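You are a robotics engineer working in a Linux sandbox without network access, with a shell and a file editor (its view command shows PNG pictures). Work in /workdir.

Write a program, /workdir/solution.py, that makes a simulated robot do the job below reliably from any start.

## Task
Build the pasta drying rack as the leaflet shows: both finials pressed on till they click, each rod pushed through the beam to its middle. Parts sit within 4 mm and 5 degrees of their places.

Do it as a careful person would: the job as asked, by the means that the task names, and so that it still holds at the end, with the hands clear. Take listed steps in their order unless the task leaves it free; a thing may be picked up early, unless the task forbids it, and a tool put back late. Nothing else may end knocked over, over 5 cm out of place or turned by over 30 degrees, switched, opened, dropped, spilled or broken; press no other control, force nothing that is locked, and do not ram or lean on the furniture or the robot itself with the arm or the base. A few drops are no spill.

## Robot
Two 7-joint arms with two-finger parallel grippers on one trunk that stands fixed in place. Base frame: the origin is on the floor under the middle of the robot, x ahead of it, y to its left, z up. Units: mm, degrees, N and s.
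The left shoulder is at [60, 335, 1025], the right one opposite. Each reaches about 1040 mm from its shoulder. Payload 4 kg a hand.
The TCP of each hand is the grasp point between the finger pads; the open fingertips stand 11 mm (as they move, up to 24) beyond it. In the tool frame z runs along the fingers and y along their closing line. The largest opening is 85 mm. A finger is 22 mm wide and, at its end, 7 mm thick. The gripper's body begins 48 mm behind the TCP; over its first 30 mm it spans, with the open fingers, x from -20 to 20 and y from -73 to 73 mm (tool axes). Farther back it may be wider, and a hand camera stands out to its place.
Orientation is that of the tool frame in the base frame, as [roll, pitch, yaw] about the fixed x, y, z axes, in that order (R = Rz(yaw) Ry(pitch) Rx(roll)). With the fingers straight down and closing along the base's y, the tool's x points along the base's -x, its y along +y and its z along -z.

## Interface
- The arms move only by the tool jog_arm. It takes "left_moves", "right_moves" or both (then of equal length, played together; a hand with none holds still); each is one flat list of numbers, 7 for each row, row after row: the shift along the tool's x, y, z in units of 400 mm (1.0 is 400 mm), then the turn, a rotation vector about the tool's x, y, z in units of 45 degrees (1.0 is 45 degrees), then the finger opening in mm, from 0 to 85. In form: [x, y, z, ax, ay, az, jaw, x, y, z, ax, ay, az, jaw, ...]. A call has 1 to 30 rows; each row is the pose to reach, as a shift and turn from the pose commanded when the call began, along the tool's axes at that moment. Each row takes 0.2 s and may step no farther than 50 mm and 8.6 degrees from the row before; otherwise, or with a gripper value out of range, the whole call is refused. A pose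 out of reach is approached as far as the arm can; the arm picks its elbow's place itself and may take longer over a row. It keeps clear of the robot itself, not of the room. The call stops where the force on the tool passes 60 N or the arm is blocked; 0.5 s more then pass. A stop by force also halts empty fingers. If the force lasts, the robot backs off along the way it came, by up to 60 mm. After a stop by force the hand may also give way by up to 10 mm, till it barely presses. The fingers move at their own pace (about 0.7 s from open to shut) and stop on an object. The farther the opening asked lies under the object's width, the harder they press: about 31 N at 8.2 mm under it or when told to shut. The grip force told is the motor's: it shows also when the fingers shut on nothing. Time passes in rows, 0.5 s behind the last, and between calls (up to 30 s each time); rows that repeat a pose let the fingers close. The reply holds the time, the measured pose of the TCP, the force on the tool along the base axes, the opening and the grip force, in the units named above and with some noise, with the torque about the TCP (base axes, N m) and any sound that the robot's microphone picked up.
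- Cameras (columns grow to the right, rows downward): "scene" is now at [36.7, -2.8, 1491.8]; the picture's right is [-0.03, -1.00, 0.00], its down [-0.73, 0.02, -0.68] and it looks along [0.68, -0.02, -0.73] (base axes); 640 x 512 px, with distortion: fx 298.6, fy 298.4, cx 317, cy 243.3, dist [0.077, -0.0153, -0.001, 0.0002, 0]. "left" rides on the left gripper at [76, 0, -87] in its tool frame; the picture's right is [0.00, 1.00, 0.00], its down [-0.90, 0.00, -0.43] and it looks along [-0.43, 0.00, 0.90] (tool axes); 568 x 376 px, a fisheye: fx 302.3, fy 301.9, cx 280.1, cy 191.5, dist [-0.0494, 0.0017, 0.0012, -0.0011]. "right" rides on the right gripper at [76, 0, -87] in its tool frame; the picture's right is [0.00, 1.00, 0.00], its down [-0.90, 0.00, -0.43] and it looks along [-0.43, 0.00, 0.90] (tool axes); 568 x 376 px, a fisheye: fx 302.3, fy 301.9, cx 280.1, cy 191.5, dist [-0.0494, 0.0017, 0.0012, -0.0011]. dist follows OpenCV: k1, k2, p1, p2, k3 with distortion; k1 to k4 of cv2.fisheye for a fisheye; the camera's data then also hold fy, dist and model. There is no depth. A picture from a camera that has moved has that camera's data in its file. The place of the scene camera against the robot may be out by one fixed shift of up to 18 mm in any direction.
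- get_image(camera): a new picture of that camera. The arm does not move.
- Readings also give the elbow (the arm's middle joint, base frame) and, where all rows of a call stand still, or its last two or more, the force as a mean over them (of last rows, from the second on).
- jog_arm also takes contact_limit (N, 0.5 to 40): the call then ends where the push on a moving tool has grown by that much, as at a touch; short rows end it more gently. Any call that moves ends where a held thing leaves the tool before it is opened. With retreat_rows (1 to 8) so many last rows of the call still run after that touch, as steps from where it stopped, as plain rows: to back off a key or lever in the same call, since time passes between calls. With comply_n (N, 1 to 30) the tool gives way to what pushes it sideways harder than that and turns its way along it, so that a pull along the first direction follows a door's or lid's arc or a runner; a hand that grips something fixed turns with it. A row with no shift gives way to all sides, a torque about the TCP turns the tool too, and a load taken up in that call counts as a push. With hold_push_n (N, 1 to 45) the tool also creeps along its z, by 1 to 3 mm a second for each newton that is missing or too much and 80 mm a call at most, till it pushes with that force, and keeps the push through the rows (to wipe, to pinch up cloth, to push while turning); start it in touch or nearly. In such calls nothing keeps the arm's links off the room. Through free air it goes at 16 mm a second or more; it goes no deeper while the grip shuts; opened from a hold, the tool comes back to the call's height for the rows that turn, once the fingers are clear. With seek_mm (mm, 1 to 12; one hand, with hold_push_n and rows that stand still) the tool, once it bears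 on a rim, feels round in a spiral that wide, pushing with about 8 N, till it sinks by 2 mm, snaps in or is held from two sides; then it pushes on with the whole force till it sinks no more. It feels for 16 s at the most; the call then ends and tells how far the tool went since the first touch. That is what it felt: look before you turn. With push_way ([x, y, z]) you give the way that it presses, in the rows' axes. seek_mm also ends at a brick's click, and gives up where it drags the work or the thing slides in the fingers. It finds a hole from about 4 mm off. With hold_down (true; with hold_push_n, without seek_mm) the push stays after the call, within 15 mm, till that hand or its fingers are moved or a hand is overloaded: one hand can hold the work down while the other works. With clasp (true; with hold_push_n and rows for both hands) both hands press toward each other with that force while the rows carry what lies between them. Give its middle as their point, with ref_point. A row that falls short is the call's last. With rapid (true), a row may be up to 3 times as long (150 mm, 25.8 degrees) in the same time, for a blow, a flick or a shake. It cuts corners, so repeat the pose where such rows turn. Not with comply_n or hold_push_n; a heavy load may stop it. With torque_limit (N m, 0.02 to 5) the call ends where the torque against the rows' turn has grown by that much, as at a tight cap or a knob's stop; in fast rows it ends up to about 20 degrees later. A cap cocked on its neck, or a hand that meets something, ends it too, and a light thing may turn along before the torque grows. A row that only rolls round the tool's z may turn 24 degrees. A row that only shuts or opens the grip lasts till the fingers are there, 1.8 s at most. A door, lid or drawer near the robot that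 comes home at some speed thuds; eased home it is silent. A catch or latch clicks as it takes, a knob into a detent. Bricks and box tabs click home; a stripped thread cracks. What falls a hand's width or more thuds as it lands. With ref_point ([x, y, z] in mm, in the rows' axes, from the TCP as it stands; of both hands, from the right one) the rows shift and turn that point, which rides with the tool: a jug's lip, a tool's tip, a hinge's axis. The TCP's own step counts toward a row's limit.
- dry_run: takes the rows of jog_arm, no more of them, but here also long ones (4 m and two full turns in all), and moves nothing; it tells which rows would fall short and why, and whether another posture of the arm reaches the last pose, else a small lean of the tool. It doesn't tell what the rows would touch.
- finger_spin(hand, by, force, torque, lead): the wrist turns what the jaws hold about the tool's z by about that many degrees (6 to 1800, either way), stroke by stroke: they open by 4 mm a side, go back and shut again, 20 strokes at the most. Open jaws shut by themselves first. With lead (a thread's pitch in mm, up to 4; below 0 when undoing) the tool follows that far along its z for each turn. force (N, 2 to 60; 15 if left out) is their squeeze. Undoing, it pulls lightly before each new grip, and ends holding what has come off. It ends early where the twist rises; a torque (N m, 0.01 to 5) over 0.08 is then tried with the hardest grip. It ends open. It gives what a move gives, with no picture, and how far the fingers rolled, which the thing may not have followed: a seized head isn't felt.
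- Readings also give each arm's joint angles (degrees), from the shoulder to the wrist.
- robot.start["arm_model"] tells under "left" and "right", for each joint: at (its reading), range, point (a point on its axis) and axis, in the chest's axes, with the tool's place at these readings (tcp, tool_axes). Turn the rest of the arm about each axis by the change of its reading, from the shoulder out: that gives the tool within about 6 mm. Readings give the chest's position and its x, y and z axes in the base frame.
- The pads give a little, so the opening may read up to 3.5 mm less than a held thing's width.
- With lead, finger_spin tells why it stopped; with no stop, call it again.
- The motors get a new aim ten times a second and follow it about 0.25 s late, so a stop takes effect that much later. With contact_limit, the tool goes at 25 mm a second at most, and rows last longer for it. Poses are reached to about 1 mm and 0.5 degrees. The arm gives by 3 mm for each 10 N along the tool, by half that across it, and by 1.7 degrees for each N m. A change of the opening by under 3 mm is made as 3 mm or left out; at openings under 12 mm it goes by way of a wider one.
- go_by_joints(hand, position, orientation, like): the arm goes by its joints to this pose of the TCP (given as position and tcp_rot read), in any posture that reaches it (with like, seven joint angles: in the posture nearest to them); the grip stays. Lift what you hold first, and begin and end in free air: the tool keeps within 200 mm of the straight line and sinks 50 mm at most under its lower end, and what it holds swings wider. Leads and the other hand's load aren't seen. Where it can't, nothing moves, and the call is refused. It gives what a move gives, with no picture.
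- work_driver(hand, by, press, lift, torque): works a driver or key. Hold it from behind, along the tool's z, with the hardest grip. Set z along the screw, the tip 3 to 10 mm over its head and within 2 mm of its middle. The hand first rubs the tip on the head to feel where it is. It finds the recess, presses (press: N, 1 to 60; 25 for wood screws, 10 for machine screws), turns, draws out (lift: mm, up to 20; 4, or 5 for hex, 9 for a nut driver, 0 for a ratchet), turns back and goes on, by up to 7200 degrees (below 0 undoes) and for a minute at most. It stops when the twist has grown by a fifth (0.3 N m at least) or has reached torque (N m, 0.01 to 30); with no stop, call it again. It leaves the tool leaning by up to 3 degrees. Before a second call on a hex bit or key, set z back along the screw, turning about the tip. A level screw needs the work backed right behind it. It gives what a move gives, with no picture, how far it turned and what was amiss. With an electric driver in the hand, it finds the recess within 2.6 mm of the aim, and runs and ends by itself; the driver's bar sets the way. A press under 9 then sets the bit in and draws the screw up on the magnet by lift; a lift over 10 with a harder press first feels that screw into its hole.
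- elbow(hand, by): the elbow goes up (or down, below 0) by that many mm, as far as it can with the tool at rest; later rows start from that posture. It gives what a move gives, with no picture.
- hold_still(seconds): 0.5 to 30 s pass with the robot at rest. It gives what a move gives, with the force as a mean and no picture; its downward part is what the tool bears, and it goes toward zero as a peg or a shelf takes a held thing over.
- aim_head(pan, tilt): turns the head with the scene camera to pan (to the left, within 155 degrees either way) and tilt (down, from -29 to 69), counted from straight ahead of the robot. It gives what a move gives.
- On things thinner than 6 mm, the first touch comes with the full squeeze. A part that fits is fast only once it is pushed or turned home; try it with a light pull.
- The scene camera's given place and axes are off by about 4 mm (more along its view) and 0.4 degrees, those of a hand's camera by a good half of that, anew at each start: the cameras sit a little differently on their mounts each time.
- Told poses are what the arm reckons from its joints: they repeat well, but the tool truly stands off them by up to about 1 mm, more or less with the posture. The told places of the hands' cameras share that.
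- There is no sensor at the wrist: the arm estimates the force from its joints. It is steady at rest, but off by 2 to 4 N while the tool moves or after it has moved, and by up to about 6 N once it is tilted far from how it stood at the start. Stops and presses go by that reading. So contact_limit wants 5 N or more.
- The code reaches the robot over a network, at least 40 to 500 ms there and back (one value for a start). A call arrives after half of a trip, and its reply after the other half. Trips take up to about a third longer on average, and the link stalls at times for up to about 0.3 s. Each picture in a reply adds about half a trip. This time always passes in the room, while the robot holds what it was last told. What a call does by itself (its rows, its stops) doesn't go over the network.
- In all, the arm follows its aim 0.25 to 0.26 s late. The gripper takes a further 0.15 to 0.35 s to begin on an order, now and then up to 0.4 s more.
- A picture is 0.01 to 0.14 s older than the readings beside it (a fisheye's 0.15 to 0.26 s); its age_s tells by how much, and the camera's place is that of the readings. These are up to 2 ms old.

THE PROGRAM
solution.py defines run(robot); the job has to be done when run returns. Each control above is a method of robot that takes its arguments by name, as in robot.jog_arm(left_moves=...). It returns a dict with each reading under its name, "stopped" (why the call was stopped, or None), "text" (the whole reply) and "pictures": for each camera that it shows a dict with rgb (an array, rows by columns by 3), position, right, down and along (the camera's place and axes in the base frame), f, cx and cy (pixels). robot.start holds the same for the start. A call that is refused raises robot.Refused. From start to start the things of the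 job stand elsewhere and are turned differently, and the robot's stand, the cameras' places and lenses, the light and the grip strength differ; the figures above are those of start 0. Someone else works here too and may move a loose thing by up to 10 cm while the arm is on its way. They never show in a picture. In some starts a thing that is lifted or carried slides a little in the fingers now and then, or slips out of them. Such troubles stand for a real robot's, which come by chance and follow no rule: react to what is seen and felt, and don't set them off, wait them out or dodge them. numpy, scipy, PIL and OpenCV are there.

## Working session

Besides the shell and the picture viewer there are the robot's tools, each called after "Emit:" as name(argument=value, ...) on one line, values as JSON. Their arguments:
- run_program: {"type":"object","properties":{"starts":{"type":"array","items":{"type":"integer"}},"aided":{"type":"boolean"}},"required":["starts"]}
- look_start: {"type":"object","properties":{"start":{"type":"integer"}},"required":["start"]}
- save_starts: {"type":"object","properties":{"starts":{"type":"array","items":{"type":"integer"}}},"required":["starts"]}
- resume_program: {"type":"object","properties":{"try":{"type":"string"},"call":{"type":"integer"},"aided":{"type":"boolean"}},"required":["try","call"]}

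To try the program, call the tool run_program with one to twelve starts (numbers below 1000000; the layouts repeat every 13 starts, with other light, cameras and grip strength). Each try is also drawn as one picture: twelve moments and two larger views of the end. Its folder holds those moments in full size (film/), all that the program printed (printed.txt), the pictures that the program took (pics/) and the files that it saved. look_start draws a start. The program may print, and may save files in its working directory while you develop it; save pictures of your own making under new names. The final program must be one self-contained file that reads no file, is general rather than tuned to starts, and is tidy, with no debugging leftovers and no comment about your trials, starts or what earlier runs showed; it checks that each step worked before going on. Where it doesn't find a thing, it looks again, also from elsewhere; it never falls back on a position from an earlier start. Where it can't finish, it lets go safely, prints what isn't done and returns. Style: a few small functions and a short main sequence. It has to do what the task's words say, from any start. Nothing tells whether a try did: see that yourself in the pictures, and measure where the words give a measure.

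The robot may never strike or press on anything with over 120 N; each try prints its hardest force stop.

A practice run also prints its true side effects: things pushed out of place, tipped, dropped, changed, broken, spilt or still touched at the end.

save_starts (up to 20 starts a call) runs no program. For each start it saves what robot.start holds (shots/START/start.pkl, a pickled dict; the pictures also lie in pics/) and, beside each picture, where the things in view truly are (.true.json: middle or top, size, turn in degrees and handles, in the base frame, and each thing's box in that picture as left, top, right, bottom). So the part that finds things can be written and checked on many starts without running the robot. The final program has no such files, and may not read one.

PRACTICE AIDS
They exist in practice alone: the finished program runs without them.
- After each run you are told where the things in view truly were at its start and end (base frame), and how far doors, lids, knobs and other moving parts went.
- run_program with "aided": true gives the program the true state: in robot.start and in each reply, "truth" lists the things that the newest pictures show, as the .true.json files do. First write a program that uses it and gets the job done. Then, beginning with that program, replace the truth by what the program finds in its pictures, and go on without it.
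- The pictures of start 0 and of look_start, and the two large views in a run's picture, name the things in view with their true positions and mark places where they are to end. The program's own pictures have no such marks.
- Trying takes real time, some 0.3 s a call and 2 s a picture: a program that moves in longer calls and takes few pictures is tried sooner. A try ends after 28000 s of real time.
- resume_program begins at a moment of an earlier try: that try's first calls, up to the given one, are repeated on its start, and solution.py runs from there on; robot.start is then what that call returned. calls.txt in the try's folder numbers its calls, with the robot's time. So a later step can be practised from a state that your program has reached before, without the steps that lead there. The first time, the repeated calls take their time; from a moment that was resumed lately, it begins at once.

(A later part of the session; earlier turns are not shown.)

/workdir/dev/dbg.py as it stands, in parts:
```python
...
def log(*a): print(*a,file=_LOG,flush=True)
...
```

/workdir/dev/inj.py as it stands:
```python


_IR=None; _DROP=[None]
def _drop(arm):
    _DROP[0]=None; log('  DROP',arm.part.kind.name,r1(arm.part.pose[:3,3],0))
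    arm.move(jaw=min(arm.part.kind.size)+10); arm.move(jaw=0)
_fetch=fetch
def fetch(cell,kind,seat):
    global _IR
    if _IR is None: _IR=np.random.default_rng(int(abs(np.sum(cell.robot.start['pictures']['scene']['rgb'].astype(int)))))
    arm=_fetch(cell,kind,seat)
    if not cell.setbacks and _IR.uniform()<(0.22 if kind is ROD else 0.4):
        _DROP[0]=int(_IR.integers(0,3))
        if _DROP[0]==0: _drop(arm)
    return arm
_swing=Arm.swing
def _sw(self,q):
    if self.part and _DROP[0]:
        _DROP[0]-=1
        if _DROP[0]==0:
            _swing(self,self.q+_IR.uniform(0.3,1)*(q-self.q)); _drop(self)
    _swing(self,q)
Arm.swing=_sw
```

Emit:
run_program(starts=[38,39,40,41,42,43,44,45,46,47,48,49], aided=true)

```text
start 38: the program ran to its end; ended at 1161 s after 424 calls; force stops 0; side effects: none; picture: runs/027_start38/film.png
truly, at the start (base frame, mm): pasta rack base middle [453.0, 621.0, 753.0], turned -38.0 degrees; rack upright middle [260.0, 557.0, 754.0], turned -50.0 degrees; rack upright middle [430.0, 384.0, 754.0], turned -46.0 degrees; rack beam middle [440.0, 462.0, 755.0], turned -44.0 degrees; drying rod middle [122.0, 844.0, 756.0], turned -53.0 degrees; drying rod middle [148.0, 811.0, 756.0], turned -53.0 degrees; drying rod middle [173.0, 777.0, 756.0], turned -53.0 degrees; drying rod middle [199.0, 744.0, 756.0], turned -53.0 degrees; drying rod middle [693.0, 403.0, 756.0], turned -12.0 degrees; drying rod middle [734.0, 394.0, 756.0], turned -12.0 degrees; drying rod middle [775.0, 385.0, 756.0], turned -12.0 degrees; drying rod middle [816.0, 377.0, 756.0], turned -12.0 degrees; rack finial middle [281.0, 451.0, 754.0], turned 37.0 degrees; rack finial middle [491.0, 237.0, 754.0], turned -143.0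 degrees; rod rest middle [160.0, 794.0, 746.0], turned -53.0 degrees; red tape gun middle [-50.0, 1031.0, 769.0], turned 55.0 degrees
truly, at the end (base frame, mm): pasta rack base middle [453.0, 620.0, 753.0], turned -38.0 degrees; rack upright middle [334.0, 712.0, 853.0], turned 142.0 degrees; rack upright middle [571.0, 528.0, 853.0], turned 52.0 degrees; rack beam middle [408.0, 600.0, 781.0], turned -35.0 degrees; drying rod middle [148.0, 811.0, 756.0], turned -53.0 degrees; drying rod middle [173.0, 777.0, 756.0], turned -53.0 degrees; drying rod middle [197.0, 743.0, 756.0], turned -52.0 degrees; drying rod middle [693.0, 403.0, 756.0], turned -12.0 degrees; drying rod middle [734.0, 394.0, 756.0], turned -12.0 degrees; drying rod middle [775.0, 385.0, 756.0], turned -12.0 degrees; drying rod middle [816.0, 377.0, 756.0], turned -12.0 degrees; rack finial middle [281.0, 451.0, 754.0], turned 37.0 degrees; rack finial middle [491.0, 237.0, 754.0], turned -143.0 degrees; red tape gun middle [-50.0, 1031.0, 769.0], turned 55.0 degrees; rod rest middle [160.0, 794.0, 746.0], turned -53.0 degrees
Trouble: the left hand has lost its part
Trouble: the left hand was held up: None
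Trouble: the left hand was held up: None
Trouble: the left hand has lost its part
Trouble: no beam lies within reach
Trouble: no beam lies within reach
Trouble: no beam lies within reach
Trouble: no beam lies within reach
Trouble: no beam lies within reach
Trouble: no beam lies within reach
Stopped: no beam lies within reach
Not done: beam, finial, finial, rod, rod, rod, rod, rod, rod, rod, rod, centring

start 39: the program ran to its end; ended at 1444 s after 789 calls; force stops 0; side effects: none; picture: runs/027_start39/film.png
truly, at the start (base frame, mm): pasta rack base middle [794.0, -82.0, 753.0], turned -87.0 degrees; rack upright middle [584.0, 108.0, 754.0], turned -97.0 degrees; rack upright middle [584.0, -137.0, 754.0], turned -92.0 degrees; rack beam middle [523.0, -15.0, 755.0], turned 90.0 degrees; drying rod middle [739.0, 395.0, 756.0], turned -112.0 degrees; drying rod middle [723.0, 357.0, 756.0], turned -112.0 degrees; drying rod middle [707.0, 318.0, 756.0], turned -112.0 degrees; drying rod middle [691.0, 279.0, 756.0], turned -112.0 degrees; drying rod middle [670.0, -365.0, 756.0], turned -51.0 degrees; drying rod middle [696.0, -397.0, 756.0], turned -51.0 degrees; drying rod middle [723.0, -430.0, 756.0], turned -51.0 degrees; drying rod middle [749.0, -463.0, 756.0], turned -51.0 degrees; rack finial middle [662.0, 90.0, 754.0], turned -144.0 degrees; rack finial middle [649.0, -89.0, 754.0], turned -161.0 degrees; rod rest middle [710.0, -414.0, 746.0], turned -51.0 degrees
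truly, at the end (base frame, mm): pasta rack base middle [795.0, -82.0, 753.0], turned -87.0 degrees; rack upright middle [787.0, 68.0, 853.0], turned -177.0 degrees; rack upright middle [803.0, -232.0, 853.0], turned 3.0 degrees; rack beam middle [795.0, -81.0, 932.0], turned 93.0 degrees; drying rod middle [789.0, 34.0, 932.0], turned -87.0 degrees; drying rod middle [790.0, 0.0, 932.0], turned -87.0 degrees; drying rod middle [793.0, -32.0, 932.0], turned -87.0 degrees; drying rod middle [794.0, -65.0, 932.0], turned -87.0 degrees; drying rod middle [799.0, -164.0, 932.0], turned -87.0 degrees; drying rod middle [799.0, -197.0, 932.0], turned -87.0 degrees; drying rod middle [800.0, -131.0, 932.0], turned -87.0 degrees; drying rod middle [797.0, -98.0, 932.0], turned -87.0 degrees; rack finial middle [803.0, -232.0, 961.0], turned 147.0 degrees; rack finial middle [787.0, 68.0, 961.0], turned -125.0 degrees; rod rest middle [709.0, -414.0, 746.0], turned -52.0 degrees
Trouble: the right hand has lost its part
Trouble: the left hand has lost its part
Trouble: the right hand has lost its part
Trouble: the rod does not go in
The rack is built.

start 40: the program ran to its end; ended at 305 s after 143 calls; force stops 0; side effects: none; picture: runs/027_start40/film.png
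truly, at the start (base frame, mm): pasta rack base middle [806.0, -46.0, 753.0], turned 75.0 degrees; rack upright middle [596.0, 33.0, 754.0], turned -100.0 degrees; rack upright middle [609.0, -210.0, 754.0], turned -82.0 degrees; rack beam middle [670.0, -118.0, 755.0], turned -91.0 degrees; drying rod middle [654.0, 348.0, 756.0], turned -64.0 degrees; drying rod middle [673.0, 310.0, 756.0], turned -64.0 degrees; drying rod middle [691.0, 272.0, 756.0], turned -64.0 degrees; drying rod middle [710.0, 235.0, 756.0], turned -64.0 degrees; drying rod middle [762.0, -378.0, 756.0], turned -106.0 degrees; drying rod middle [750.0, -418.0, 756.0], turned -106.0 degrees; drying rod middle [738.0, -459.0, 756.0], turned -106.0 degrees; drying rod middle [727.0, -499.0, 756.0], turned -106.0 degrees; rack finial middle [524.0, 151.0, 754.0], turned -162.0 degrees; rack finial middle [608.0, -353.0, 754.0], turned -152.0 degrees; rod rest middle [682.0, 291.0, 746.0], turned -64.0 degrees; rod rest middle [744.0, -439.0, 746.0], turned -106.0 degrees
truly, at the end (base frame, mm): pasta rack base middle [806.0, -46.0, 753.0], turned 75.0 degrees; rack upright middle [860.0, 183.0, 754.0], turned -71.0 degrees; rack upright middle [844.0, 99.0, 853.0], turned -15.0 degrees; rack beam middle [670.0, -118.0, 755.0], turned -91.0 degrees; drying rod middle [654.0, 348.0, 756.0], turned -64.0 degrees; drying rod middle [673.0, 310.0, 756.0], turned -64.0 degrees; drying rod middle [691.0, 272.0, 756.0], turned -64.0 degrees; drying rod middle [710.0, 235.0, 756.0], turned -64.0 degrees; drying rod middle [762.0, -378.0, 756.0], turned -106.0 degrees; drying rod middle [750.0, -418.0, 756.0], turned -106.0 degrees; drying rod middle [738.0, -459.0, 756.0], turned -106.0 degrees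; drying rod middle [727.0, -499.0, 756.0], turned -106.0 degrees; rack finial middle [524.0, 151.0, 754.0], turned -162.0 degrees; rack finial middle [608.0, -353.0, 754.0], turned -152.0 degrees; rod rest middle [682.0, 291.0, 746.0], turned -64.0 degrees; red tape gun middle [694.0, 614.0, 769.0], turned 10.0 degrees
Trouble: the left hand has lost its part
Trouble: no upright lies within reach
Trouble: no upright lies within reach
Trouble: no upright lies within reach
Trouble: no upright lies within reach
Trouble: no upright lies within reach
Trouble: no upright lies within reach
Trouble: no upright lies within reach
Stopped: no upright lies within reach
Not done: upright, beam, finial, finial, rod, rod, rod, rod, rod, rod, rod, rod, centring

start 41: the program ran to its end; ended at 1070 s after 577 calls; force stops 0; side effects: none; picture: runs/027_start41/film.png
truly, at the start (base frame, mm): pasta rack base middle [786.0, 11.0, 753.0], turned -95.0 degrees; rack upright middle [580.0, 111.0, 754.0], turned -90.0 degrees; rack upright middle [571.0, -125.0, 754.0], turned -88.0 degrees; rack beam middle [656.0, 4.0, 755.0], turned -97.0 degrees; drying rod middle [654.0, 387.0, 756.0], turned -65.0 degrees; drying rod middle [671.0, 349.0, 756.0], turned -65.0 degrees; drying rod middle [689.0, 311.0, 756.0], turned -65.0 degrees; drying rod middle [706.0, 273.0, 756.0], turned -65.0 degrees; drying rod middle [747.0, -325.0, 756.0], turned -82.0 degrees; drying rod middle [753.0, -367.0, 756.0], turned -82.0 degrees; drying rod middle [759.0, -409.0, 756.0], turned -82.0 degrees; drying rod middle [764.0, -450.0, 756.0], turned -82.0 degrees; rack finial middle [532.0, 36.0, 754.0], turned 162.0 degrees; rack finial middle [519.0, -56.0, 754.0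], turned 128.0 degrees; rod rest middle [680.0, 330.0, 746.0], turned -65.0 degrees; rod rest middle [756.0, -388.0, 746.0], turned -82.0 degrees
truly, at the end (base frame, mm): pasta rack base middle [786.0, 11.0, 753.0], turned -95.0 degrees; rack upright middle [800.0, 160.0, 853.0], turned 175.0 degrees; rack upright middle [773.0, -138.0, 853.0], turned -5.0 degrees; rack beam middle [786.0, 11.0, 932.0], turned -95.0 degrees; drying rod middle [792.0, 59.0, 932.0], turned -96.0 degrees; drying rod middle [796.0, 126.0, 932.0], turned -95.0 degrees; drying rod middle [795.0, 93.0, 932.0], turned -95.0 degrees; drying rod middle [788.0, 27.0, 932.0], turned -96.0 degrees; drying rod middle [787.0, -6.0, 932.0], turned -95.0 degrees; drying rod middle [782.0, -39.0, 932.0], turned -95.0 degrees; drying rod middle [779.0, -71.0, 932.0], turned -95.0 degrees; drying rod middle [778.0, -105.0, 932.0], turned -95.0 degrees; rack finial middle [800.0, 160.0, 961.0], turned 149.0 degrees; rack finial middle [773.0, -138.0, 961.0], turned 93.0 degrees; rod rest middle [756.0, -388.0, 746.0], turned -82.0 degrees; rod rest middle [680.0, 330.0, 746.0], turned -65.0 degrees
Trouble: the left hand has lost its part
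Trouble: the right hand has lost its part
The rack is built.

start 42: the program ran to its end; ended at 469 s after 162 calls; force stops 0; side effects: none; picture: runs/027_start42/film.png
truly, at the start (base frame, mm): pasta rack base middle [787.0, -65.0, 753.0], turned -87.0 degrees; rack upright middle [570.0, 132.0, 754.0], turned -86.0 degrees; rack upright middle [578.0, -133.0, 754.0], turned -93.0 degrees; rack beam middle [638.0, -83.0, 755.0], turned -87.0 degrees; drying rod middle [732.0, 402.0, 756.0], turned -87.0 degrees; drying rod middle [734.0, 361.0, 756.0], turned -87.0 degrees; drying rod middle [736.0, 319.0, 756.0], turned -87.0 degrees; drying rod middle [738.0, 277.0, 756.0], turned -87.0 degrees; drying rod middle [716.0, -327.0, 756.0], turned -106.0 degrees; drying rod middle [704.0, -368.0, 756.0], turned -106.0 degrees; drying rod middle [692.0, -408.0, 756.0], turned -106.0 degrees; drying rod middle [681.0, -448.0, 756.0], turned -106.0 degrees; rack finial middle [683.0, 139.0, 754.0], turned -162.0 degrees; rack finial middle [522.0, -202.0, 754.0], turned -2.0 degrees; red tape gun middle [694.0, 664.0, 769.0], turned 10.0 degrees; brown carton right bottom flap middle [610.0, 900.0, 744.0], turned to -0.0 degrees (shut 90.0, open 0.0)
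truly, at the end (base frame, mm): pasta rack base middle [787.0, -65.0, 753.0], turned -87.0 degrees; rack upright middle [676.0, 193.0, 754.0], turned 74.0 degrees; rack upright middle [780.0, 84.0, 853.0], turned 3.0 degrees; rack beam middle [638.0, -83.0, 755.0], turned -87.0 degrees; drying rod middle [732.0, 402.0, 756.0], turned -87.0 degrees; drying rod middle [734.0, 361.0, 756.0], turned -87.0 degrees; drying rod middle [736.0, 319.0, 756.0], turned -87.0 degrees; drying rod middle [738.0, 277.0, 756.0], turned -87.0 degrees; drying rod middle [716.0, -327.0, 756.0], turned -106.0 degrees; drying rod middle [704.0, -368.0, 756.0], turned -106.0 degrees; drying rod middle [692.0, -408.0, 756.0], turned -106.0 degrees; drying rod middle [681.0, -448.0, 756.0], turned -106.0 degrees; rack finial middle [683.0, 139.0, 754.0], turned -162.0 degrees; rack finial middle [522.0, -202.0, 754.0], turned -2.0 degrees; red tape gun middle [694.0, 664.0, 769.0], turned 10.0 degrees; brown carton right bottom flap middle [610.0, 900.0, 744.0], turned to -0.0 degrees (shut 90.0, open 0.0)
truly, parts that move: brown carton right bottom flap turns from 90 (shut) to 0 (open) degrees: -0 at the start, -0 to -0 on the way, -0 at the end; brown carton right top flap turns from 90 (shut) to 0 (open) degrees: -0 at the start, -0 to -0 on the way, -0 at the end
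Trouble: the left hand has lost its part
Trouble: no upright lies within reach
Trouble: no upright lies within reach
Trouble: no upright lies within reach
Trouble: no upright lies within reach
Trouble: no upright lies within reach
Trouble: no upright lies within reach
Trouble: no upright lies within reach
Stopped: no upright lies within reach
Not done: upright, beam, finial, finial, rod, rod, rod, rod, rod, rod, rod, rod, centring

start 43: the program ran to its end; ended at 806 s after 311 calls; force stops 0; side effects: none; picture: runs/027_start43/film.png
truly, at the start (base frame, mm): pasta rack base middle [795.0, -35.0, 753.0], turned -107.0 degrees; rack upright middle [574.0, 82.0, 754.0], turned -83.0 degrees; rack upright middle [563.0, -213.0, 754.0], turned -87.0 degrees; rack beam middle [652.0, -14.0, 755.0], turned -88.0 degrees; drying rod middle [766.0, 381.0, 756.0], turned -91.0 degrees; drying rod middle [765.0, 339.0, 756.0], turned -91.0 degrees; drying rod middle [765.0, 297.0, 756.0], turned -91.0 degrees; drying rod middle [764.0, 255.0, 756.0], turned -91.0 degrees; drying rod middle [752.0, -291.0, 756.0], turned -80.0 degrees; drying rod middle [759.0, -332.0, 756.0], turned -80.0 degrees; drying rod middle [767.0, -373.0, 756.0], turned -80.0 degrees; drying rod middle [775.0, -415.0, 756.0], turned -80.0 degrees; rack finial middle [511.0, 54.0, 754.0], turned 124.0 degrees; rack finial middle [496.0, -280.0, 754.0], turned 65.0 degrees; rod rest middle [765.0, 318.0, 746.0], turned -91.0 degrees
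truly, at the end (base frame, mm): pasta rack base middle [795.0, -35.0, 753.0], turned -107.0 degrees; rack upright middle [838.0, 108.0, 853.0], turned 163.0 degrees; rack upright middle [780.0, -171.0, 781.0], turned 179.0 degrees; rack beam middle [652.0, -14.0, 755.0], turned -88.0 degrees; drying rod middle [766.0, 381.0, 756.0], turned -91.0 degrees; drying rod middle [765.0, 339.0, 756.0], turned -91.0 degrees; drying rod middle [765.0, 297.0, 756.0], turned -91.0 degrees; drying rod middle [764.0, 255.0, 756.0], turned -91.0 degrees; drying rod middle [752.0, -291.0, 756.0], turned -80.0 degrees; drying rod middle [759.0, -332.0, 756.0], turned -80.0 degrees; drying rod middle [767.0, -373.0, 756.0], turned -80.0 degrees; drying rod middle [775.0, -415.0, 756.0], turned -80.0 degrees; rack finial middle [511.0, 54.0, 754.0], turned 124.0 degrees; rack finial middle [496.0, -280.0, 754.0], turned 65.0 degrees; rod rest middle [763.0, -353.0, 746.0], turned -80.0 degrees
Trouble: the right hand has lost its part
Trouble: no upright lies within reach
Trouble: no upright lies within reach
Trouble: no upright lies within reach
Trouble: no upright lies within reach
Trouble: no upright lies within reach
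Trouble: no upright lies within reach
Stopped: no upright lies within reach
Not done: upright, beam, finial, finial, rod, rod, rod, rod, rod, rod, rod, rod, centring

start 44: the program ran to its end; ended at 638 s after 318 calls; force stops 0; side effects: none; picture: runs/027_start44/film.png
truly, at the start (base frame, mm): pasta rack base middle [830.0, -115.0, 753.0], turned -94.0 degrees; rack upright middle [559.0, 96.0, 754.0], turned -103.0 degrees; rack upright middle [529.0, -180.0, 754.0], turned -88.0 degrees; rack beam middle [660.0, -100.0, 755.0], turned -94.0 degrees; drying rod middle [735.0, 376.0, 756.0], turned -79.0 degrees; drying rod middle [742.0, 334.0, 756.0], turned -79.0 degrees; drying rod middle [750.0, 293.0, 756.0], turned -79.0 degrees; drying rod middle [758.0, 252.0, 756.0], turned -79.0 degrees; drying rod middle [746.0, -367.0, 756.0], turned -73.0 degrees; drying rod middle [758.0, -407.0, 756.0], turned -73.0 degrees; drying rod middle [770.0, -447.0, 756.0], turned -73.0 degrees; drying rod middle [782.0, -487.0, 756.0], turned -73.0 degrees; rack finial middle [724.0, 72.0, 754.0], turned -165.0 degrees; rack finial middle [718.0, -259.0, 754.0], turned 8.0 degrees; rod rest middle [764.0, -427.0, 746.0], turned -73.0 degrees
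truly, at the end (base frame, mm): pasta rack base middle [830.0, -115.0, 753.0], turned -94.0 degrees; rack upright middle [839.0, 35.0, 853.0], turned 177.0 degrees; rack upright middle [707.0, -169.0, 783.0], turned 175.0 degrees; rack beam middle [660.0, -100.0, 755.0], turned -94.0 degrees; drying rod middle [735.0, 376.0, 756.0], turned -79.0 degrees; drying rod middle [742.0, 334.0, 756.0], turned -79.0 degrees; drying rod middle [750.0, 293.0, 756.0], turned -79.0 degrees; drying rod middle [758.0, 252.0, 756.0], turned -79.0 degrees; drying rod middle [746.0, -367.0, 756.0], turned -73.0 degrees; drying rod middle [758.0, -407.0, 756.0], turned -73.0 degrees; drying rod middle [770.0, -447.0, 756.0], turned -73.0 degrees; drying rod middle [782.0, -487.0, 756.0], turned -73.0 degrees; rack finial middle [724.0, 72.0, 754.0], turned -165.0 degrees; rack finial middle [718.0, -259.0, 754.0], turned 8.0 degrees; rod rest middle [746.0, 314.0, 746.0], turned -79.0 degrees; red tape gun middle [694.0, 614.0, 769.0], turned 10.0 degrees
Trouble: the upright is not where it was
Trouble: the right hand has lost its part
Trouble: no upright lies within reach
Trouble: no upright lies within reach
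Trouble: no upright lies within reach
Trouble: no upright lies within reach
Trouble: no upright lies within reach
Trouble: no upright lies within reach
Stopped: no upright lies within reach
Not done: upright, beam, finial, finial, rod, rod, rod, rod, rod, rod, rod, rod, centring

start 45: the program ran to its end; ended at 742 s after 285 calls; force stops 0; side effects: none; picture: runs/027_start45/film.png
truly, at the start (base frame, mm): pasta rack base middle [772.0, -65.0, 753.0], turned -102.0 degrees; rack upright middle [566.0, 126.0, 754.0], turned -93.0 degrees; rack upright middle [568.0, -169.0, 754.0], turned -94.0 degrees; rack beam middle [630.0, 7.0, 755.0], turned -88.0 degrees; drying rod middle [665.0, 406.0, 756.0], turned -96.0 degrees; drying rod middle [661.0, 364.0, 756.0], turned -96.0 degrees; drying rod middle [656.0, 322.0, 756.0], turned -96.0 degrees; drying rod middle [652.0, 280.0, 756.0], turned -96.0 degrees; drying rod middle [727.0, -367.0, 756.0], turned -55.0 degrees; drying rod middle [751.0, -401.0, 756.0], turned -55.0 degrees; drying rod middle [775.0, -435.0, 756.0], turned -55.0 degrees; drying rod middle [799.0, -470.0, 756.0], turned -55.0 degrees; rack finial middle [509.0, 147.0, 754.0], turned 64.0 degrees; rack finial middle [619.0, -211.0, 754.0], turned -93.0 degrees; rod rest middle [658.0, 343.0, 746.0], turned -96.0 degrees
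truly, at the end (base frame, mm): pasta rack base middle [772.0, -65.0, 753.0], turned -102.0 degrees; rack upright middle [804.0, 82.0, 853.0], turned 167.0 degrees; rack upright middle [687.0, 60.0, 783.0], turned 1.0 degrees; rack beam middle [630.0, 7.0, 755.0], turned -88.0 degrees; drying rod middle [665.0, 406.0, 756.0], turned -96.0 degrees; drying rod middle [661.0, 364.0, 756.0], turned -96.0 degrees; drying rod middle [656.0, 322.0, 756.0], turned -96.0 degrees; drying rod middle [652.0, 280.0, 756.0], turned -96.0 degrees; drying rod middle [727.0, -367.0, 756.0], turned -55.0 degrees; drying rod middle [751.0, -401.0, 756.0], turned -55.0 degrees; drying rod middle [775.0, -435.0, 756.0], turned -55.0 degrees; drying rod middle [799.0, -470.0, 756.0], turned -55.0 degrees; rack finial middle [509.0, 147.0, 754.0], turned 64.0 degrees; rack finial middle [619.0, -211.0, 754.0], turned -93.0 degrees; rod rest middle [658.0, 343.0, 746.0], turned -96.0 degrees; red tape gun middle [694.0, 664.0, 769.0], turned 10.0 degrees
Trouble: the right hand has lost its part
Trouble: no upright lies within reach
Trouble: no upright lies within reach
Trouble: no upright lies within reach
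Trouble: no upright lies within reach
Trouble: no upright lies within reach
Trouble: no upright lies within reach
Stopped: no upright lies within reach
Not done: upright, beam, finial, finial, rod, rod, rod, rod, rod, rod, rod, rod, centring

start 46: the program ran to its end; ended at 1721 s after 781 calls; force stops 0; side effects: none; picture: runs/027_start46/film.png
truly, at the start (base frame, mm): pasta rack base middle [831.0, -151.0, 753.0], turned -82.0 degrees; rack upright middle [584.0, 1.0, 754.0], turned -89.0 degrees; rack upright middle [591.0, -260.0, 754.0], turned -85.0 degrees; rack beam middle [661.0, -188.0, 755.0], turned -93.0 degrees; drying rod middle [664.0, 299.0, 756.0], turned -70.0 degrees; drying rod middle [679.0, 259.0, 756.0], turned -70.0 degrees; drying rod middle [693.0, 220.0, 756.0], turned -70.0 degrees; drying rod middle [707.0, 180.0, 756.0], turned -70.0 degrees; drying rod middle [689.0, -441.0, 756.0], turned -112.0 degrees; drying rod middle [674.0, -480.0, 756.0], turned -112.0 degrees; drying rod middle [658.0, -519.0, 756.0], turned -112.0 degrees; drying rod middle [643.0, -558.0, 756.0], turned -112.0 degrees; rack finial middle [529.0, 15.0, 754.0], turned -53.0 degrees; rack finial middle [526.0, -195.0, 754.0], turned -7.0 degrees; rod rest middle [666.0, -499.0, 746.0], turned -112.0 degrees
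truly, at the end (base frame, mm): pasta rack base middle [831.0, -151.0, 753.0], turned -82.0 degrees; rack upright middle [811.0, -2.0, 853.0], turned -172.0 degrees; rack upright middle [851.0, -300.0, 853.0], turned -82.0 degrees; rack beam middle [831.0, -151.0, 932.0], turned -82.0 degrees; drying rod middle [815.0, -36.0, 932.0], turned -83.0 degrees; drying rod middle [820.0, -69.0, 932.0], turned -82.0 degrees; drying rod middle [824.0, -102.0, 932.0], turned -83.0 degrees; drying rod middle [828.0, -134.0, 932.0], turned 96.0 degrees; drying rod middle [831.0, -167.0, 932.0], turned -84.0 degrees; drying rod middle [837.0, -200.0, 932.0], turned -83.0 degrees; drying rod middle [843.0, -233.0, 932.0], turned -83.0 degrees; drying rod middle [846.0, -265.0, 932.0], turned -82.0 degrees; rack finial middle [811.0, -2.0, 961.0], turned -79.0 degrees; rack finial middle [851.0, -300.0, 961.0], turned -66.0 degrees; rod rest middle [666.0, -499.0, 746.0], turned -112.0 degrees; rod rest middle [685.0, 240.0, 746.0], turned -70.0 degrees
Trouble: the right hand has lost its part
Trouble: the left hand has lost its part
Trouble: the right hand has lost its part
Trouble: the fingers missed the rod
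Trouble: the fingers missed the rod
Trouble: the fingers missed the rod
Trouble: the fingers missed the rod
Trouble: the fingers missed the rod
Trouble: the right hand has lost its part
The rack is built.

start 47: the program ran to its end; ended at 918 s after 429 calls; force stops 0; side effects: none; picture: runs/027_start47/film.png
truly, at the start (base frame, mm): pasta rack base middle [829.0, 10.0, 753.0], turned -79.0 degrees; rack upright middle [603.0, 144.0, 754.0], turned -79.0 degrees; rack upright middle [634.0, -144.0, 754.0], turned -83.0 degrees; rack beam middle [691.0, -24.0, 755.0], turned -90.0 degrees; drying rod middle [748.0, 427.0, 756.0], turned -78.0 degrees; drying rod middle [757.0, 386.0, 756.0], turned -78.0 degrees; drying rod middle [765.0, 345.0, 756.0], turned -78.0 degrees; drying rod middle [774.0, 303.0, 756.0], turned -78.0 degrees; drying rod middle [699.0, -342.0, 756.0], turned -80.0 degrees; drying rod middle [707.0, -384.0, 756.0], turned -80.0 degrees; drying rod middle [714.0, -425.0, 756.0], turned -80.0 degrees; drying rod middle [721.0, -466.0, 756.0], turned -80.0 degrees; rack finial middle [673.0, 213.0, 754.0], turned -54.0 degrees; rack finial middle [764.0, -256.0, 754.0], turned 22.0 degrees; rod rest middle [710.0, -404.0, 746.0], turned -80.0 degrees
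truly, at the end (base frame, mm): pasta rack base middle [829.0, 10.0, 753.0], turned -79.0 degrees; rack upright middle [801.0, 157.0, 854.0], turned -169.0 degrees; rack upright middle [858.0, -137.0, 854.0], turned 11.0 degrees; rack beam middle [829.0, 10.0, 932.0], turned -79.0 degrees; drying rod middle [748.0, 427.0, 756.0], turned -78.0 degrees; drying rod middle [757.0, 386.0, 756.0], turned -78.0 degrees; drying rod middle [765.0, 345.0, 756.0], turned -78.0 degrees; drying rod middle [774.0, 303.0, 756.0], turned -78.0 degrees; drying rod middle [699.0, -342.0, 756.0], turned -80.0 degrees; drying rod middle [707.0, -384.0, 756.0], turned -80.0 degrees; drying rod middle [714.0, -425.0, 756.0], turned -80.0 degrees; drying rod middle [721.0, -466.0, 756.0], turned -80.0 degrees; rack finial middle [763.0, 163.0, 781.0], turned -76.0 degrees; rack finial middle [801.0, 157.0, 961.0], turned 94.0 degrees; rod rest middle [710.0, -404.0, 746.0], turned -80.0 degrees; rod rest middle [761.0, 365.0, 746.0], turned -78.0 degrees
Trouble: the right hand has lost its part
Trouble: the left hand has lost its part
Trouble: no finial lies within reach
Trouble: no finial lies within reach
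Trouble: no finial lies within reach
Trouble: no finial lies within reach
Trouble: no finial lies within reach
Trouble: no finial lies within reach
Trouble: no finial lies within reach
Stopped: no finial lies within reach
Not done: finial, rod, rod, rod, rod, rod, rod, rod, rod, centring

start 48: the program ran to its end; ended at 628 s after 297 calls; force stops 0; side effects: none; picture: runs/027_start48/film.png
truly, at the start (base frame, mm): pasta rack base middle [792.0, 12.0, 753.0], turned -71.0 degrees; rack upright middle [573.0, 146.0, 754.0], turned -83.0 degrees; rack upright middle [548.0, -100.0, 754.0], turned -93.0 degrees; rack beam middle [651.0, -19.0, 755.0], turned -90.0 degrees; drying rod middle [681.0, 403.0, 756.0], turned -61.0 degrees; drying rod middle [702.0, 366.0, 756.0], turned -61.0 degrees; drying rod middle [722.0, 330.0, 756.0], turned -61.0 degrees; drying rod middle [743.0, 293.0, 756.0], turned -61.0 degrees; drying rod middle [767.0, -332.0, 756.0], turned -89.0 degrees; drying rod middle [767.0, -374.0, 756.0], turned -89.0 degrees; drying rod middle [768.0, -416.0, 756.0], turned -89.0 degrees; drying rod middle [768.0, -458.0, 756.0], turned -89.0 degrees; rack finial middle [513.0, 210.0, 754.0], turned -93.0 degrees; rack finial middle [854.0, -227.0, 754.0], turned 7.0 degrees; rod rest middle [712.0, 348.0, 746.0], turned -61.0 degrees
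truly, at the end (base frame, mm): pasta rack base middle [792.0, 12.0, 753.0], turned -71.0 degrees; rack upright middle [742.0, 154.0, 853.0], turned -162.0 degrees; rack upright middle [842.0, -130.0, 854.0], turned 19.0 degrees; rack beam middle [792.0, 12.0, 932.0], turned -71.0 degrees; drying rod middle [681.0, 403.0, 756.0], turned -61.0 degrees; drying rod middle [702.0, 366.0, 756.0], turned -61.0 degrees; drying rod middle [722.0, 330.0, 756.0], turned -61.0 degrees; drying rod middle [743.0, 293.0, 756.0], turned -61.0 degrees; drying rod middle [767.0, -332.0, 756.0], turned -89.0 degrees; drying rod middle [767.0, -374.0, 756.0], turned -89.0 degrees; drying rod middle [768.0, -416.0, 756.0], turned -89.0 degrees; drying rod middle [768.0, -458.0, 756.0], turned -89.0 degrees; rack finial middle [742.0, 154.0, 961.0], turned -98.0 degrees; rack finial middle [905.0, -222.0, 754.0], turned -27.0 degrees; rod rest middle [712.0, 348.0, 746.0], turned -61.0 degrees; rod rest middle [767.0, -395.0, 746.0], turned -89.0 degrees
Trouble: the left hand has lost its part
Trouble: the left hand has lost its part
Trouble: the right hand has lost its part
Trouble: no finial lies within reach
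Trouble: no finial lies within reach
Trouble: no finial lies within reach
Trouble: no finial lies within reach
Trouble: no finial lies within reach
Trouble: no finial lies within reach
Stopped: no finial lies within reach
Not done: finial, rod, rod, rod, rod, rod, rod, rod, rod, centring

start 49: the program ran to its end; ended at 1786 s after 821 calls; force stops 0; side effects: none; picture: runs/027_start49/film.png
truly, at the start (base frame, mm): pasta rack base middle [779.0, -65.0, 753.0], turned 75.0 degrees; rack upright middle [558.0, -14.0, 754.0], turned -88.0 degrees; rack upright middle [580.0, -252.0, 754.0], turned -90.0 degrees; rack beam middle [628.0, -139.0, 755.0], turned -90.0 degrees; drying rod middle [653.0, 294.0, 756.0], turned -90.0 degrees; drying rod middle [653.0, 252.0, 756.0], turned -90.0 degrees; drying rod middle [652.0, 210.0, 756.0], turned -90.0 degrees; drying rod middle [652.0, 168.0, 756.0], turned -90.0 degrees; drying rod middle [651.0, -419.0, 756.0], turned -72.0 degrees; drying rod middle [664.0, -459.0, 756.0], turned -72.0 degrees; drying rod middle [677.0, -499.0, 756.0], turned -72.0 degrees; drying rod middle [689.0, -539.0, 756.0], turned -72.0 degrees; rack finial middle [644.0, 107.0, 754.0], turned 53.0 degrees; rack finial middle [532.0, -186.0, 754.0], turned -87.0 degrees; rod rest middle [653.0, 231.0, 746.0], turned -90.0 degrees; rod rest middle [670.0, -479.0, 746.0], turned -72.0 degrees
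truly, at the end (base frame, mm): pasta rack base middle [778.0, -71.0, 753.0], turned 75.0 degrees; rack upright middle [815.0, 74.0, 853.0], turned -105.0 degrees; rack upright middle [740.0, -216.0, 853.0], turned 75.0 degrees; rack beam middle [778.0, -72.0, 932.0], turned -105.0 degrees; drying rod middle [794.0, 9.0, 932.0], turned -105.0 degrees; drying rod middle [789.0, -23.0, 932.0], turned -105.0 degrees; drying rod middle [781.0, -56.0, 932.0], turned -105.0 degrees; drying rod middle [804.0, 41.0, 932.0], turned -104.0 degrees; drying rod middle [772.0, -87.0, 932.0], turned -105.0 degrees; drying rod middle [632.0, -156.0, 762.0], turned -107.0 degrees; drying rod middle [760.0, -118.0, 932.0], turned -105.0 degrees; drying rod middle [757.0, -151.0, 932.0], turned -105.0 degrees; rack finial middle [815.0, 74.0, 961.0], turned 31.0 degrees; rack finial middle [740.0, -216.0, 961.0], turned -27.0 degrees; rod rest middle [653.0, 231.0, 746.0], turned -90.0 degrees; red tape gun middle [694.0, 564.0, 769.0], turned 10.0 degrees
Trouble: the left hand has lost its part
Trouble: the upright does not go in
Trouble: the right hand has lost its part
Trouble: the right hand has lost its part
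Trouble: no rod lies within reach
Trouble: no rod lies within reach
Trouble: no rod lies within reach
Trouble: no rod lies within reach
Trouble: no rod lies within reach
Trouble: no rod lies within reach
Trouble: no rod lies within reach
Stopped: no rod lies within reach
Not done: rod, centring
```

```bash
cd /workdir; cat > dev/st5.py <<'E'
import re,glob,sys
for d in sorted(glob.glob('/workdir/runs/%s_*'%sys.argv[1])):
    out=[]
    for l in open(d+'/log.txt'):
        if l.startswith('STEP'):
            st=l.split()[1]
        if 'DROP' in l: out.append('\n   s%s D %s'%(st,l.split('DROP')[1].strip().replace('.0','').replace(', ',',')))
        if l.startswith('TROUBLE'):
            t=l[16:].split('[')[0].strip(); t=t.replace('the ','').replace('lies within reach','').replace(' hand has lost its part','-lost')
            if out and out[-1].rstrip('+')=='|'+t: out[-1]+='+'
            else: out.append('|'+t)
    print(d[-2:],' '.join(out))
E
python dev/st5.py 027
```

```text
38 
   s0 D upright [238,644,933] |left-lost 
   s1 D upright [537,503,917] |left hand was held up: None+ 
   s2 D beam [436,596,1042] |left-lost |no beam +++++
39 
   s1 D upright [583,-136,845] |right-lost 
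   s3 D finial [722,22,947] |left-lost 
   s12 D rod [681,-314,912] |right-lost |rod does not go in
40 
   s0 D upright [771,163,891] |left-lost |no upright ++++++
41 
   s8 D rod [705,273,847] |left-lost |right-lost
42 
   s0 D upright [722,98,895] |left-lost |no upright ++++++
43 
   s1 D upright [753,-146,876] |right-lost |no upright +++++
44 |upright is not where it was 
   s1 D upright [714,-182,862] |right-lost |no upright +++++
45 
   s1 D upright [707,-11,1014] |right-lost |no upright +++++
46 
   s1 D upright [590,-259,846] |right-lost 
   s3 D finial [529,15,844] |left-lost 
   s8 D rod [695,46,914] |right-lost |fingers missed rod++++ 
   s12 D rod [698,-378,935] |right-lost
47 
   s2 D beam [690,-25,845] |right-lost 
   s3 D finial [764,161,1019] |left-lost |no finial ++++++
48 
   s0 D upright [573,148,845] |left-lost 
   s2 D beam [725,29,1000] |left-lost 
   s4 D finial [863,-226,888] |right-lost |no finial +++++
49 
   s0 D upright [673,51,861] |left-lost |upright does not go in |right-lost 
   s10 D rod [611,-163,949] |right-lost |no rod ++++++
```

```bash
cd /workdir; ls; ls dev; wc -l dev/core.py dev/parts.py dev/vision.py dev/job.py dev/act.py dev/dbg.py dev/inj.py; cat dev/core.py
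```

```text
dev
pics
runs
shots
solution.py
start0
act.py
ba.pkl
cam.py
core.py
dbg.py
e1.py
e10.py
e11.py
e12.py
e2.py
e3.py
e4.py
e5.py
e6.py
e7.py
e8.py
e9.py
exp.py
h.py
inj.py
job.py
kin.py
lay.py
lg.sh
lib0.py
mk.sh
mont.py
mount0.pkl
o1.txt
o2.txt
old
parts.py
pk.py
st1.py
st2.py
st3.py
st4.py
st5.py
sv.py
t1.py
t10.py
t11.py
t12.py
t13.py
t14.py
t15.py
t16.py
t17.py
t18.py
t19.py
t2.py
t20.py
t21.py
t22.py
t23.py
t24.py
t25.py
t26.py
t27.py
t28.py
t29.py
t3.py
t30.py
t31.py
t32.py
t33.py
t34.py
t35.py
t36.py
t4.py
t5.py
t6.py
t7.py
t8.py
t9.py
vision.py
  269 dev/core.py
   96 dev/parts.py
  201 dev/vision.py
  223 dev/job.py
  412 dev/act.py
   98 dev/dbg.py
   23 dev/inj.py
 1322 total
from contextlib import suppress
from functools import lru_cache, partial
from types import SimpleNamespace

import cv2
import numpy as np
from scipy import ndimage
from scipy.spatial import ConvexHull
from scipy.spatial.transform import Rotation

X, Y, Z = np.eye(3)
RNG = np.random.default_rng(0)
TABLE_Z = 740.0


class Trouble(Exception):
    """A step did not come off."""


# ---------------------------------------------------------------- poses (4 x 4 matrices, mm and degrees)

def unit(v):
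    return np.asarray(v, float) / np.linalg.norm(v, axis=-1, keepdims=True)


def heading(angle):
    return np.array([np.cos(np.radians(angle)), np.sin(np.radians(angle)), 0])


def pose(at=(0, 0, 0), turn=(0, 0, 0)):
    T = np.eye(4)
    T[:3, :3], T[:3, 3] = Rotation.from_rotvec(turn, degrees=True).as_matrix(), at
    return T


def frame(at, z, x):
    T, y = pose(at), unit(np.cross(z, x))
    T[:3, :3] = np.column_stack([np.cross(y, unit(z)), y, unit(z)])
    return T


def inv(T):
    return np.linalg.inv(T)


def apply(T, points):
    return np.asarray(points, float) @ T[:3, :3].T + T[:3, 3]


def turn_of(T):
    return Rotation.from_matrix(T[:3, :3]).as_rotvec(degrees=True)


def apart(A, B):
    """The distance and the angle between two poses."""
    return np.linalg.norm(A[:3, 3] - B[:3, 3]), np.linalg.norm(turn_of(inv(A) @ B))


def box(T, size):
    return inv(T), np.asarray(size, float) / 2


def stick(a, b, width):
    return box(frame((a + b) / 2, b - a, (1, 2, 3)), (width, width, np.linalg.norm(b - a)))


def distance(points, boxes):
    """Distance of each point from each box."""
    T, half = map(np.array, zip(*boxes))
    local = (points @ T[:, :3, :3].reshape(-1, 3).T).reshape(*points.shape[:-1], -1, 3) + T[:, :3, 3]
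    out = np.abs(local) - half
    return np.linalg.norm(np.maximum(out, 0), axis=-1) + np.minimum(out.max(-1), 0)


# ---------------------------------------------------------------- an arm: its model, planning and moves

LINK_STEPS = np.linspace(0, 1, 7)[1:]
WRIST_BALLS = np.array([(0, 0, -255, 52), (0, 0, -205, 48), (0, 0, -160, 46), (0, 0, -118, 46), (70, 24, -152, 28),
                        (70, -24, -152, 28), (-45, 0, -100, 24), (81, 0, -98, 23)], float)
FINGER_BALLS = np.array([(0, s * y, z, r) for s in (1, -1) for y, z, r in ((42, -65, 36), (48, -28, 30), (25, 5, 30))])
USUAL_ANGLES = np.transpose([(-90, 90), (0, 80), (-110, 110), (30, 130), (-170, 170), (-100, 100), (-170, 170)])


def effort(a, b):
    """How far apart postures are, the joints near the shoulder counting most."""
    return np.linalg.norm(np.subtract(a, b) * (3, 3, 2, 2, 1, 1, 0.5), axis=-1)


class Arm:
    """One arm.  part: what it holds, at the pose `held` in the tool frame.  stand: its posture while the other works.
    exits: the poses by which it can back out of where it is, last first."""

    def __init__(self, robot, side):
        self.robot, self.side, self.part, self.jaw, self.exits = robot, side, None, 85.0, []
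        self.clicked = self.popped = False
        model, chest = robot.start["arm_model"][side], np.array(robot.start["chest position"])
        self.zero, self.range = np.array(model["at"]), np.array(model["range"])
        self.points, self.axes = chest + model["point"], unit(model["axis"])
        self.tool = frame(chest + model["tcp"], model["tool_axes"][2], model["tool_axes"][0])
        self.read(robot.start)

    def read(self, reply, aim=None):
        """Take in a reply.  The next rows count from self.aim: the pose aimed at, eased toward the one that came of it."""
        at, rot, self.force, self.width, self.q = (
            np.array(reply[f"{self.side}_{key}"], float) for key in ("position", "tcp_rot", "force", "width", "joint angles"))
        self.pose, self.reply = pose(at, Rotation.from_euler("xyz", rot, degrees=True).as_rotvec(degrees=True)), reply
        self.aim = self.pose if aim is None or reply["stopped"] else aim
        miss = inv(self.aim) @ self.pose
        if np.linalg.norm(miss[:3, 3]) < 3:
            self.aim = self.aim @ pose(miss[:3, 3] / 4, turn_of(miss) / 4)
        heard = str(reply.get("heard"))
        self.clicked = (self.clicked or "snap" in heard) and "pop" not in heard
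        self.popped = self.popped or "pop" in heard
        if self.part:
            self.part.pose = self.pose @ self.held
            if self.width < min(self.part.kind.size) - 6:
                self.part = None
                raise Trouble(f"the {self.side} hand has lost its part")

    def forward(self, q):
        """Tool place and axes, and the joints' places and axes, for rows of joint angles."""
        R, shift, points, axes = np.tile(np.eye(3), (len(q), 1, 1)), np.zeros((len(q), 3)), [], []
        for point, axis, angle in zip(self.points, self.axes, np.radians(q - self.zero).T):
            points.append(R @ point + shift)
            axes.append(R @ axis)
            R = R @ Rotation.from_rotvec(np.outer(angle, axis)).as_matrix()
            shift = points[-1] - R @ point
        return R @ self.tool[:3, 3] + shift, R @ self.tool[:3, :3], np.stack(points, 1), np.stack(axes, 1)

    def solve(self, T, q, steps):
        """Damped least squares from each row of q toward the tool pose T; gives the angles and what is left."""
        for _ in range(steps):
            at, R, points, axes = self.forward(q)
            miss = np.hstack([T[:3, 3] - at, 300 * Rotation.from_matrix(T[:3, :3] @ R.transpose(0, 2, 1)).as_rotvec()])
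            J = np.concatenate([np.cross(axes, at[:, None] - points), 300 * axes], 2)
            step = np.degrees(J @ np.linalg.solve(J.transpose(0, 2, 1) @ J + 300 * np.eye(6), miss[..., None]))[..., 0]
            q = np.clip(q + step / np.maximum(1, np.abs(step).max(1, keepdims=True) / 30), *self.range.T)
        return q, np.linalg.norm(miss, axis=1)

    def balls(self, q, hand=True):
        """Balls that hold the arm, with or without its fingers and load, for rows of joint angles."""
        at, R, points, _ = self.forward(q)
        local = np.vstack([WRIST_BALLS, FINGER_BALLS]) if hand else WRIST_BALLS
        if hand and self.part:
            size = np.array(self.part.kind.size)
            line = np.outer(np.linspace(-0.5, 0.5, 12), size - size.min())
            local = np.vstack([local, np.column_stack([apply(self.held, line), np.full(12, 0.7 * size.min())])])
        links = [points[:, a, None] + LINK_STEPS[:, None] * (points[:, b] - points[:, a])[:, None] for a, b in ((1, 3), (3, 5))]
        centres = np.concatenate(links + [at[:, None] + local[:, :3] @ R.transpose(0, 2, 1)], 1)
        return centres, np.concatenate([np.full(6, 65), np.full(6, 58), local[:, 3]])

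    def room(self, q, boxes, other, hand=True):
        """Free room in mm from the arm to each box and to the other arm in a posture, for rows of joint angles."""
        centres, radii = self.balls(q, hand)
        (others,), other_radii = self.other.balls(other[None], hand)
        between = (np.linalg.norm(centres[:, :, None] - others, axis=-1) - other_radii).min(-1) - 10
        return (np.dstack([distance(centres, boxes), between]) - radii[:, None]).min(1)

    def posture(self, poses, boxes, onward=None):
        """Cost and joint angles of the best posture at poses[0] from which straight moves reach the other poses.

        The way to it should be short and free; if a load is then to be carried to an onward posture, that way instead."""
        if not all(250 < np.linalg.norm(apply(T, -310 * Z) - self.points[1]) < 735 for T in poses):
            return np.inf, None
        near, haste = self.q if onward is None else onward, 0.06 if onward is None and not self.part else 0.15
        first, miss = self.solve(poses[0], np.vstack([near, RNG.uniform(*USUAL_ANGLES, (70, 7))]), 22)
        first = q = first[miss < 1]
        if not len(q):
            return np.inf, None
        room, slack = self.room(q, boxes, self.other.stand).min(1), np.full(len(q), 30.0)
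        for T in poses:
            q, miss = self.solve(T, q, 6)
            room = np.minimum(room, self.room(q, boxes, self.other.stand, hand=False).min(1) + 5)
            slack = np.minimum(slack, np.minimum(q - self.range[:, 0], self.range[:, 1] - q).min(1) - 99 * (miss > 1))
        cost = haste * np.abs(first - near).sum(1) + 0.1 * (30 - slack) ** 2 + 0.02 * np.maximum(45 - room, 0) ** 2
        cost += 0.03 * np.maximum(1250 - self.forward(q)[2][:, 3, 2], 0)
        between = self.room(np.linspace(near, first, 6).reshape(-1, 7), boxes, self.other.stand).min(1).reshape(6, -1)
        cost += (between[0].clip(max=10) - between.min(0)).clip(0, 60)
        cost[(slack < 10) | (room < 12)] = np.inf
        return cost.min(), first[cost.argmin()]

    def route(self, goal, boxes):
        """Postures from here to goal, joined by free straight ways in joint space (two random trees, then short cuts)."""
        ends = np.array([self.q, goal])
        tight = self.room(ends, boxes, self.other.q).clip(max=10) - 4

        def advance(a, b):
            q = np.linspace(a, b, int(effort(a, b) / 5) + 2)
            need = (tight + 0.3 * np.linalg.norm(q[:, None] - ends, axis=-1, keepdims=True)).min(1).clip(max=30)
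            free = (self.room(q, boxes, self.other.q) >= need).all(1)
            return b if free.all() else q[int(0.8 * free.argmin())]

        trees, target = ([[ends[0]]], [[ends[1]]]), ends[1]
        for attempt in range(1500):
            for tree in trees[::(-1) ** attempt]:
                way = tree[effort(np.array([way[-1] for way in tree]), target).argmin()]
                aim, target = target, advance(way[-1], target)
                tree.append(way + [target])
            if target is aim:
                break
            target = ends[0] + RNG.uniform() * (ends[1] - ends[0]) + RNG.normal(0, min(12 + attempt / 10, 45), 7)
            target = target.clip(self.range[:, 0] + 10, self.range[:, 1] - 10)
            target[3] = max(target[3], 30)
        else:
            raise Trouble(f"the {self.side} arm finds no free way")
        way = trees[0][-1] + trees[1][-1][-2::-1]
        for attempt in range(120):
            i, k = np.sort(RNG.choice(len(way) - 1, 2))
            a, b = (way[n] + share * (way[n + 1] - way[n]) for n, share in zip((i, k), RNG.uniform(-0.5, 1.5, 2).clip(0, 1)))
            short = way[:i + 1] + [a, b] + way[k + 1:]
            short = np.array([way[0]] + [q for before, q in zip(short, short[1:]) if effort(before, q) > 0.01])
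            if i < k and (effort(short[1:], short[:-1]) + 15).sum() < (effort(way[1:], way[:-1]) + 15).sum() and advance(a, b) is b:
                way = list(short)
        return way

    def travel(self, goal, boxes):
        """Go through free air to these joint angles."""
        for attempt in range(6):
            way = self.route(goal, boxes)
            try:
                for a, b in zip(way, way[1:]):
                    pieces = int(np.abs((b - a) / (50, 50, 60, 60, 90, 70, 180)).max()) + 1 + attempt
                    for q in np.linspace(a, b, pieces + 1)[1:]:
                        self.swing(q)
                return
            except self.robot.Refused:
                continue
        raise Trouble(f"the {self.side} arm finds no way")

    def swing(self, q):
        (at,), (R,), _, _ = self.forward(q[None])
        rot = Rotation.from_matrix(R).as_euler("xyz", degrees=True)
        self.read(self.robot.go_by_joints(hand=self.side, position=at.tolist(), orientation=rot.tolist(), like=q.tolist()))
        if self.reply["stopped"]:
            raise Trouble(self.reply["stopped"])

    def move(self, T=None, jaw=None, step=30.0, rest=0, **options):
        """Straight move to T; true if it was not stopped."""
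        T = self.aim if T is None else T
        way = inv(self.aim) @ T
        row = np.concatenate([way[:3, 3] / 400, turn_of(way) / 45])
        count = int(max(np.linalg.norm(row[:3]) * 400 / step, np.linalg.norm(row[3:]) * 45 / 7)) + 1
        self.jaw = self.jaw if jaw is None else float(jaw)
        shares = np.concatenate([np.linspace(0, 1, min(count, 30 - rest) + 1)[1:], np.ones(rest)])
        rows = [float(v) for share in shares for v in (*row * share, self.jaw)]
        self.read(self.robot.jog_arm(**{self.side + "_moves": rows}, **options), T)
        return not self.reply["stopped"]

    def go(self, T, **options):
        """A straight move that has to arrive."""
        if not self.move(T, **options) or apart(T, self.pose)[0] > 4:
            raise Trouble(f"the {self.side} hand was held up: {self.reply['stopped']}")

    def grasp(self, part, T):
        """Shut the fingers on a part for which T is the tool's pose."""
        opening = self.jaw
        self.move(jaw=0)
        if abs(self.width - min(part.kind.size)) > 4.5:
            self.release(opening)
            raise Trouble(f"the fingers missed the {part.kind.name}")
        self.part, self.held = part, inv(T) @ part.pose

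    def release(self, opening):
        self.part = None
        self.move(jaw=opening)

    def back_out(self):
        while self.exits:
            self.move(self.exits.pop(), step=15)
```

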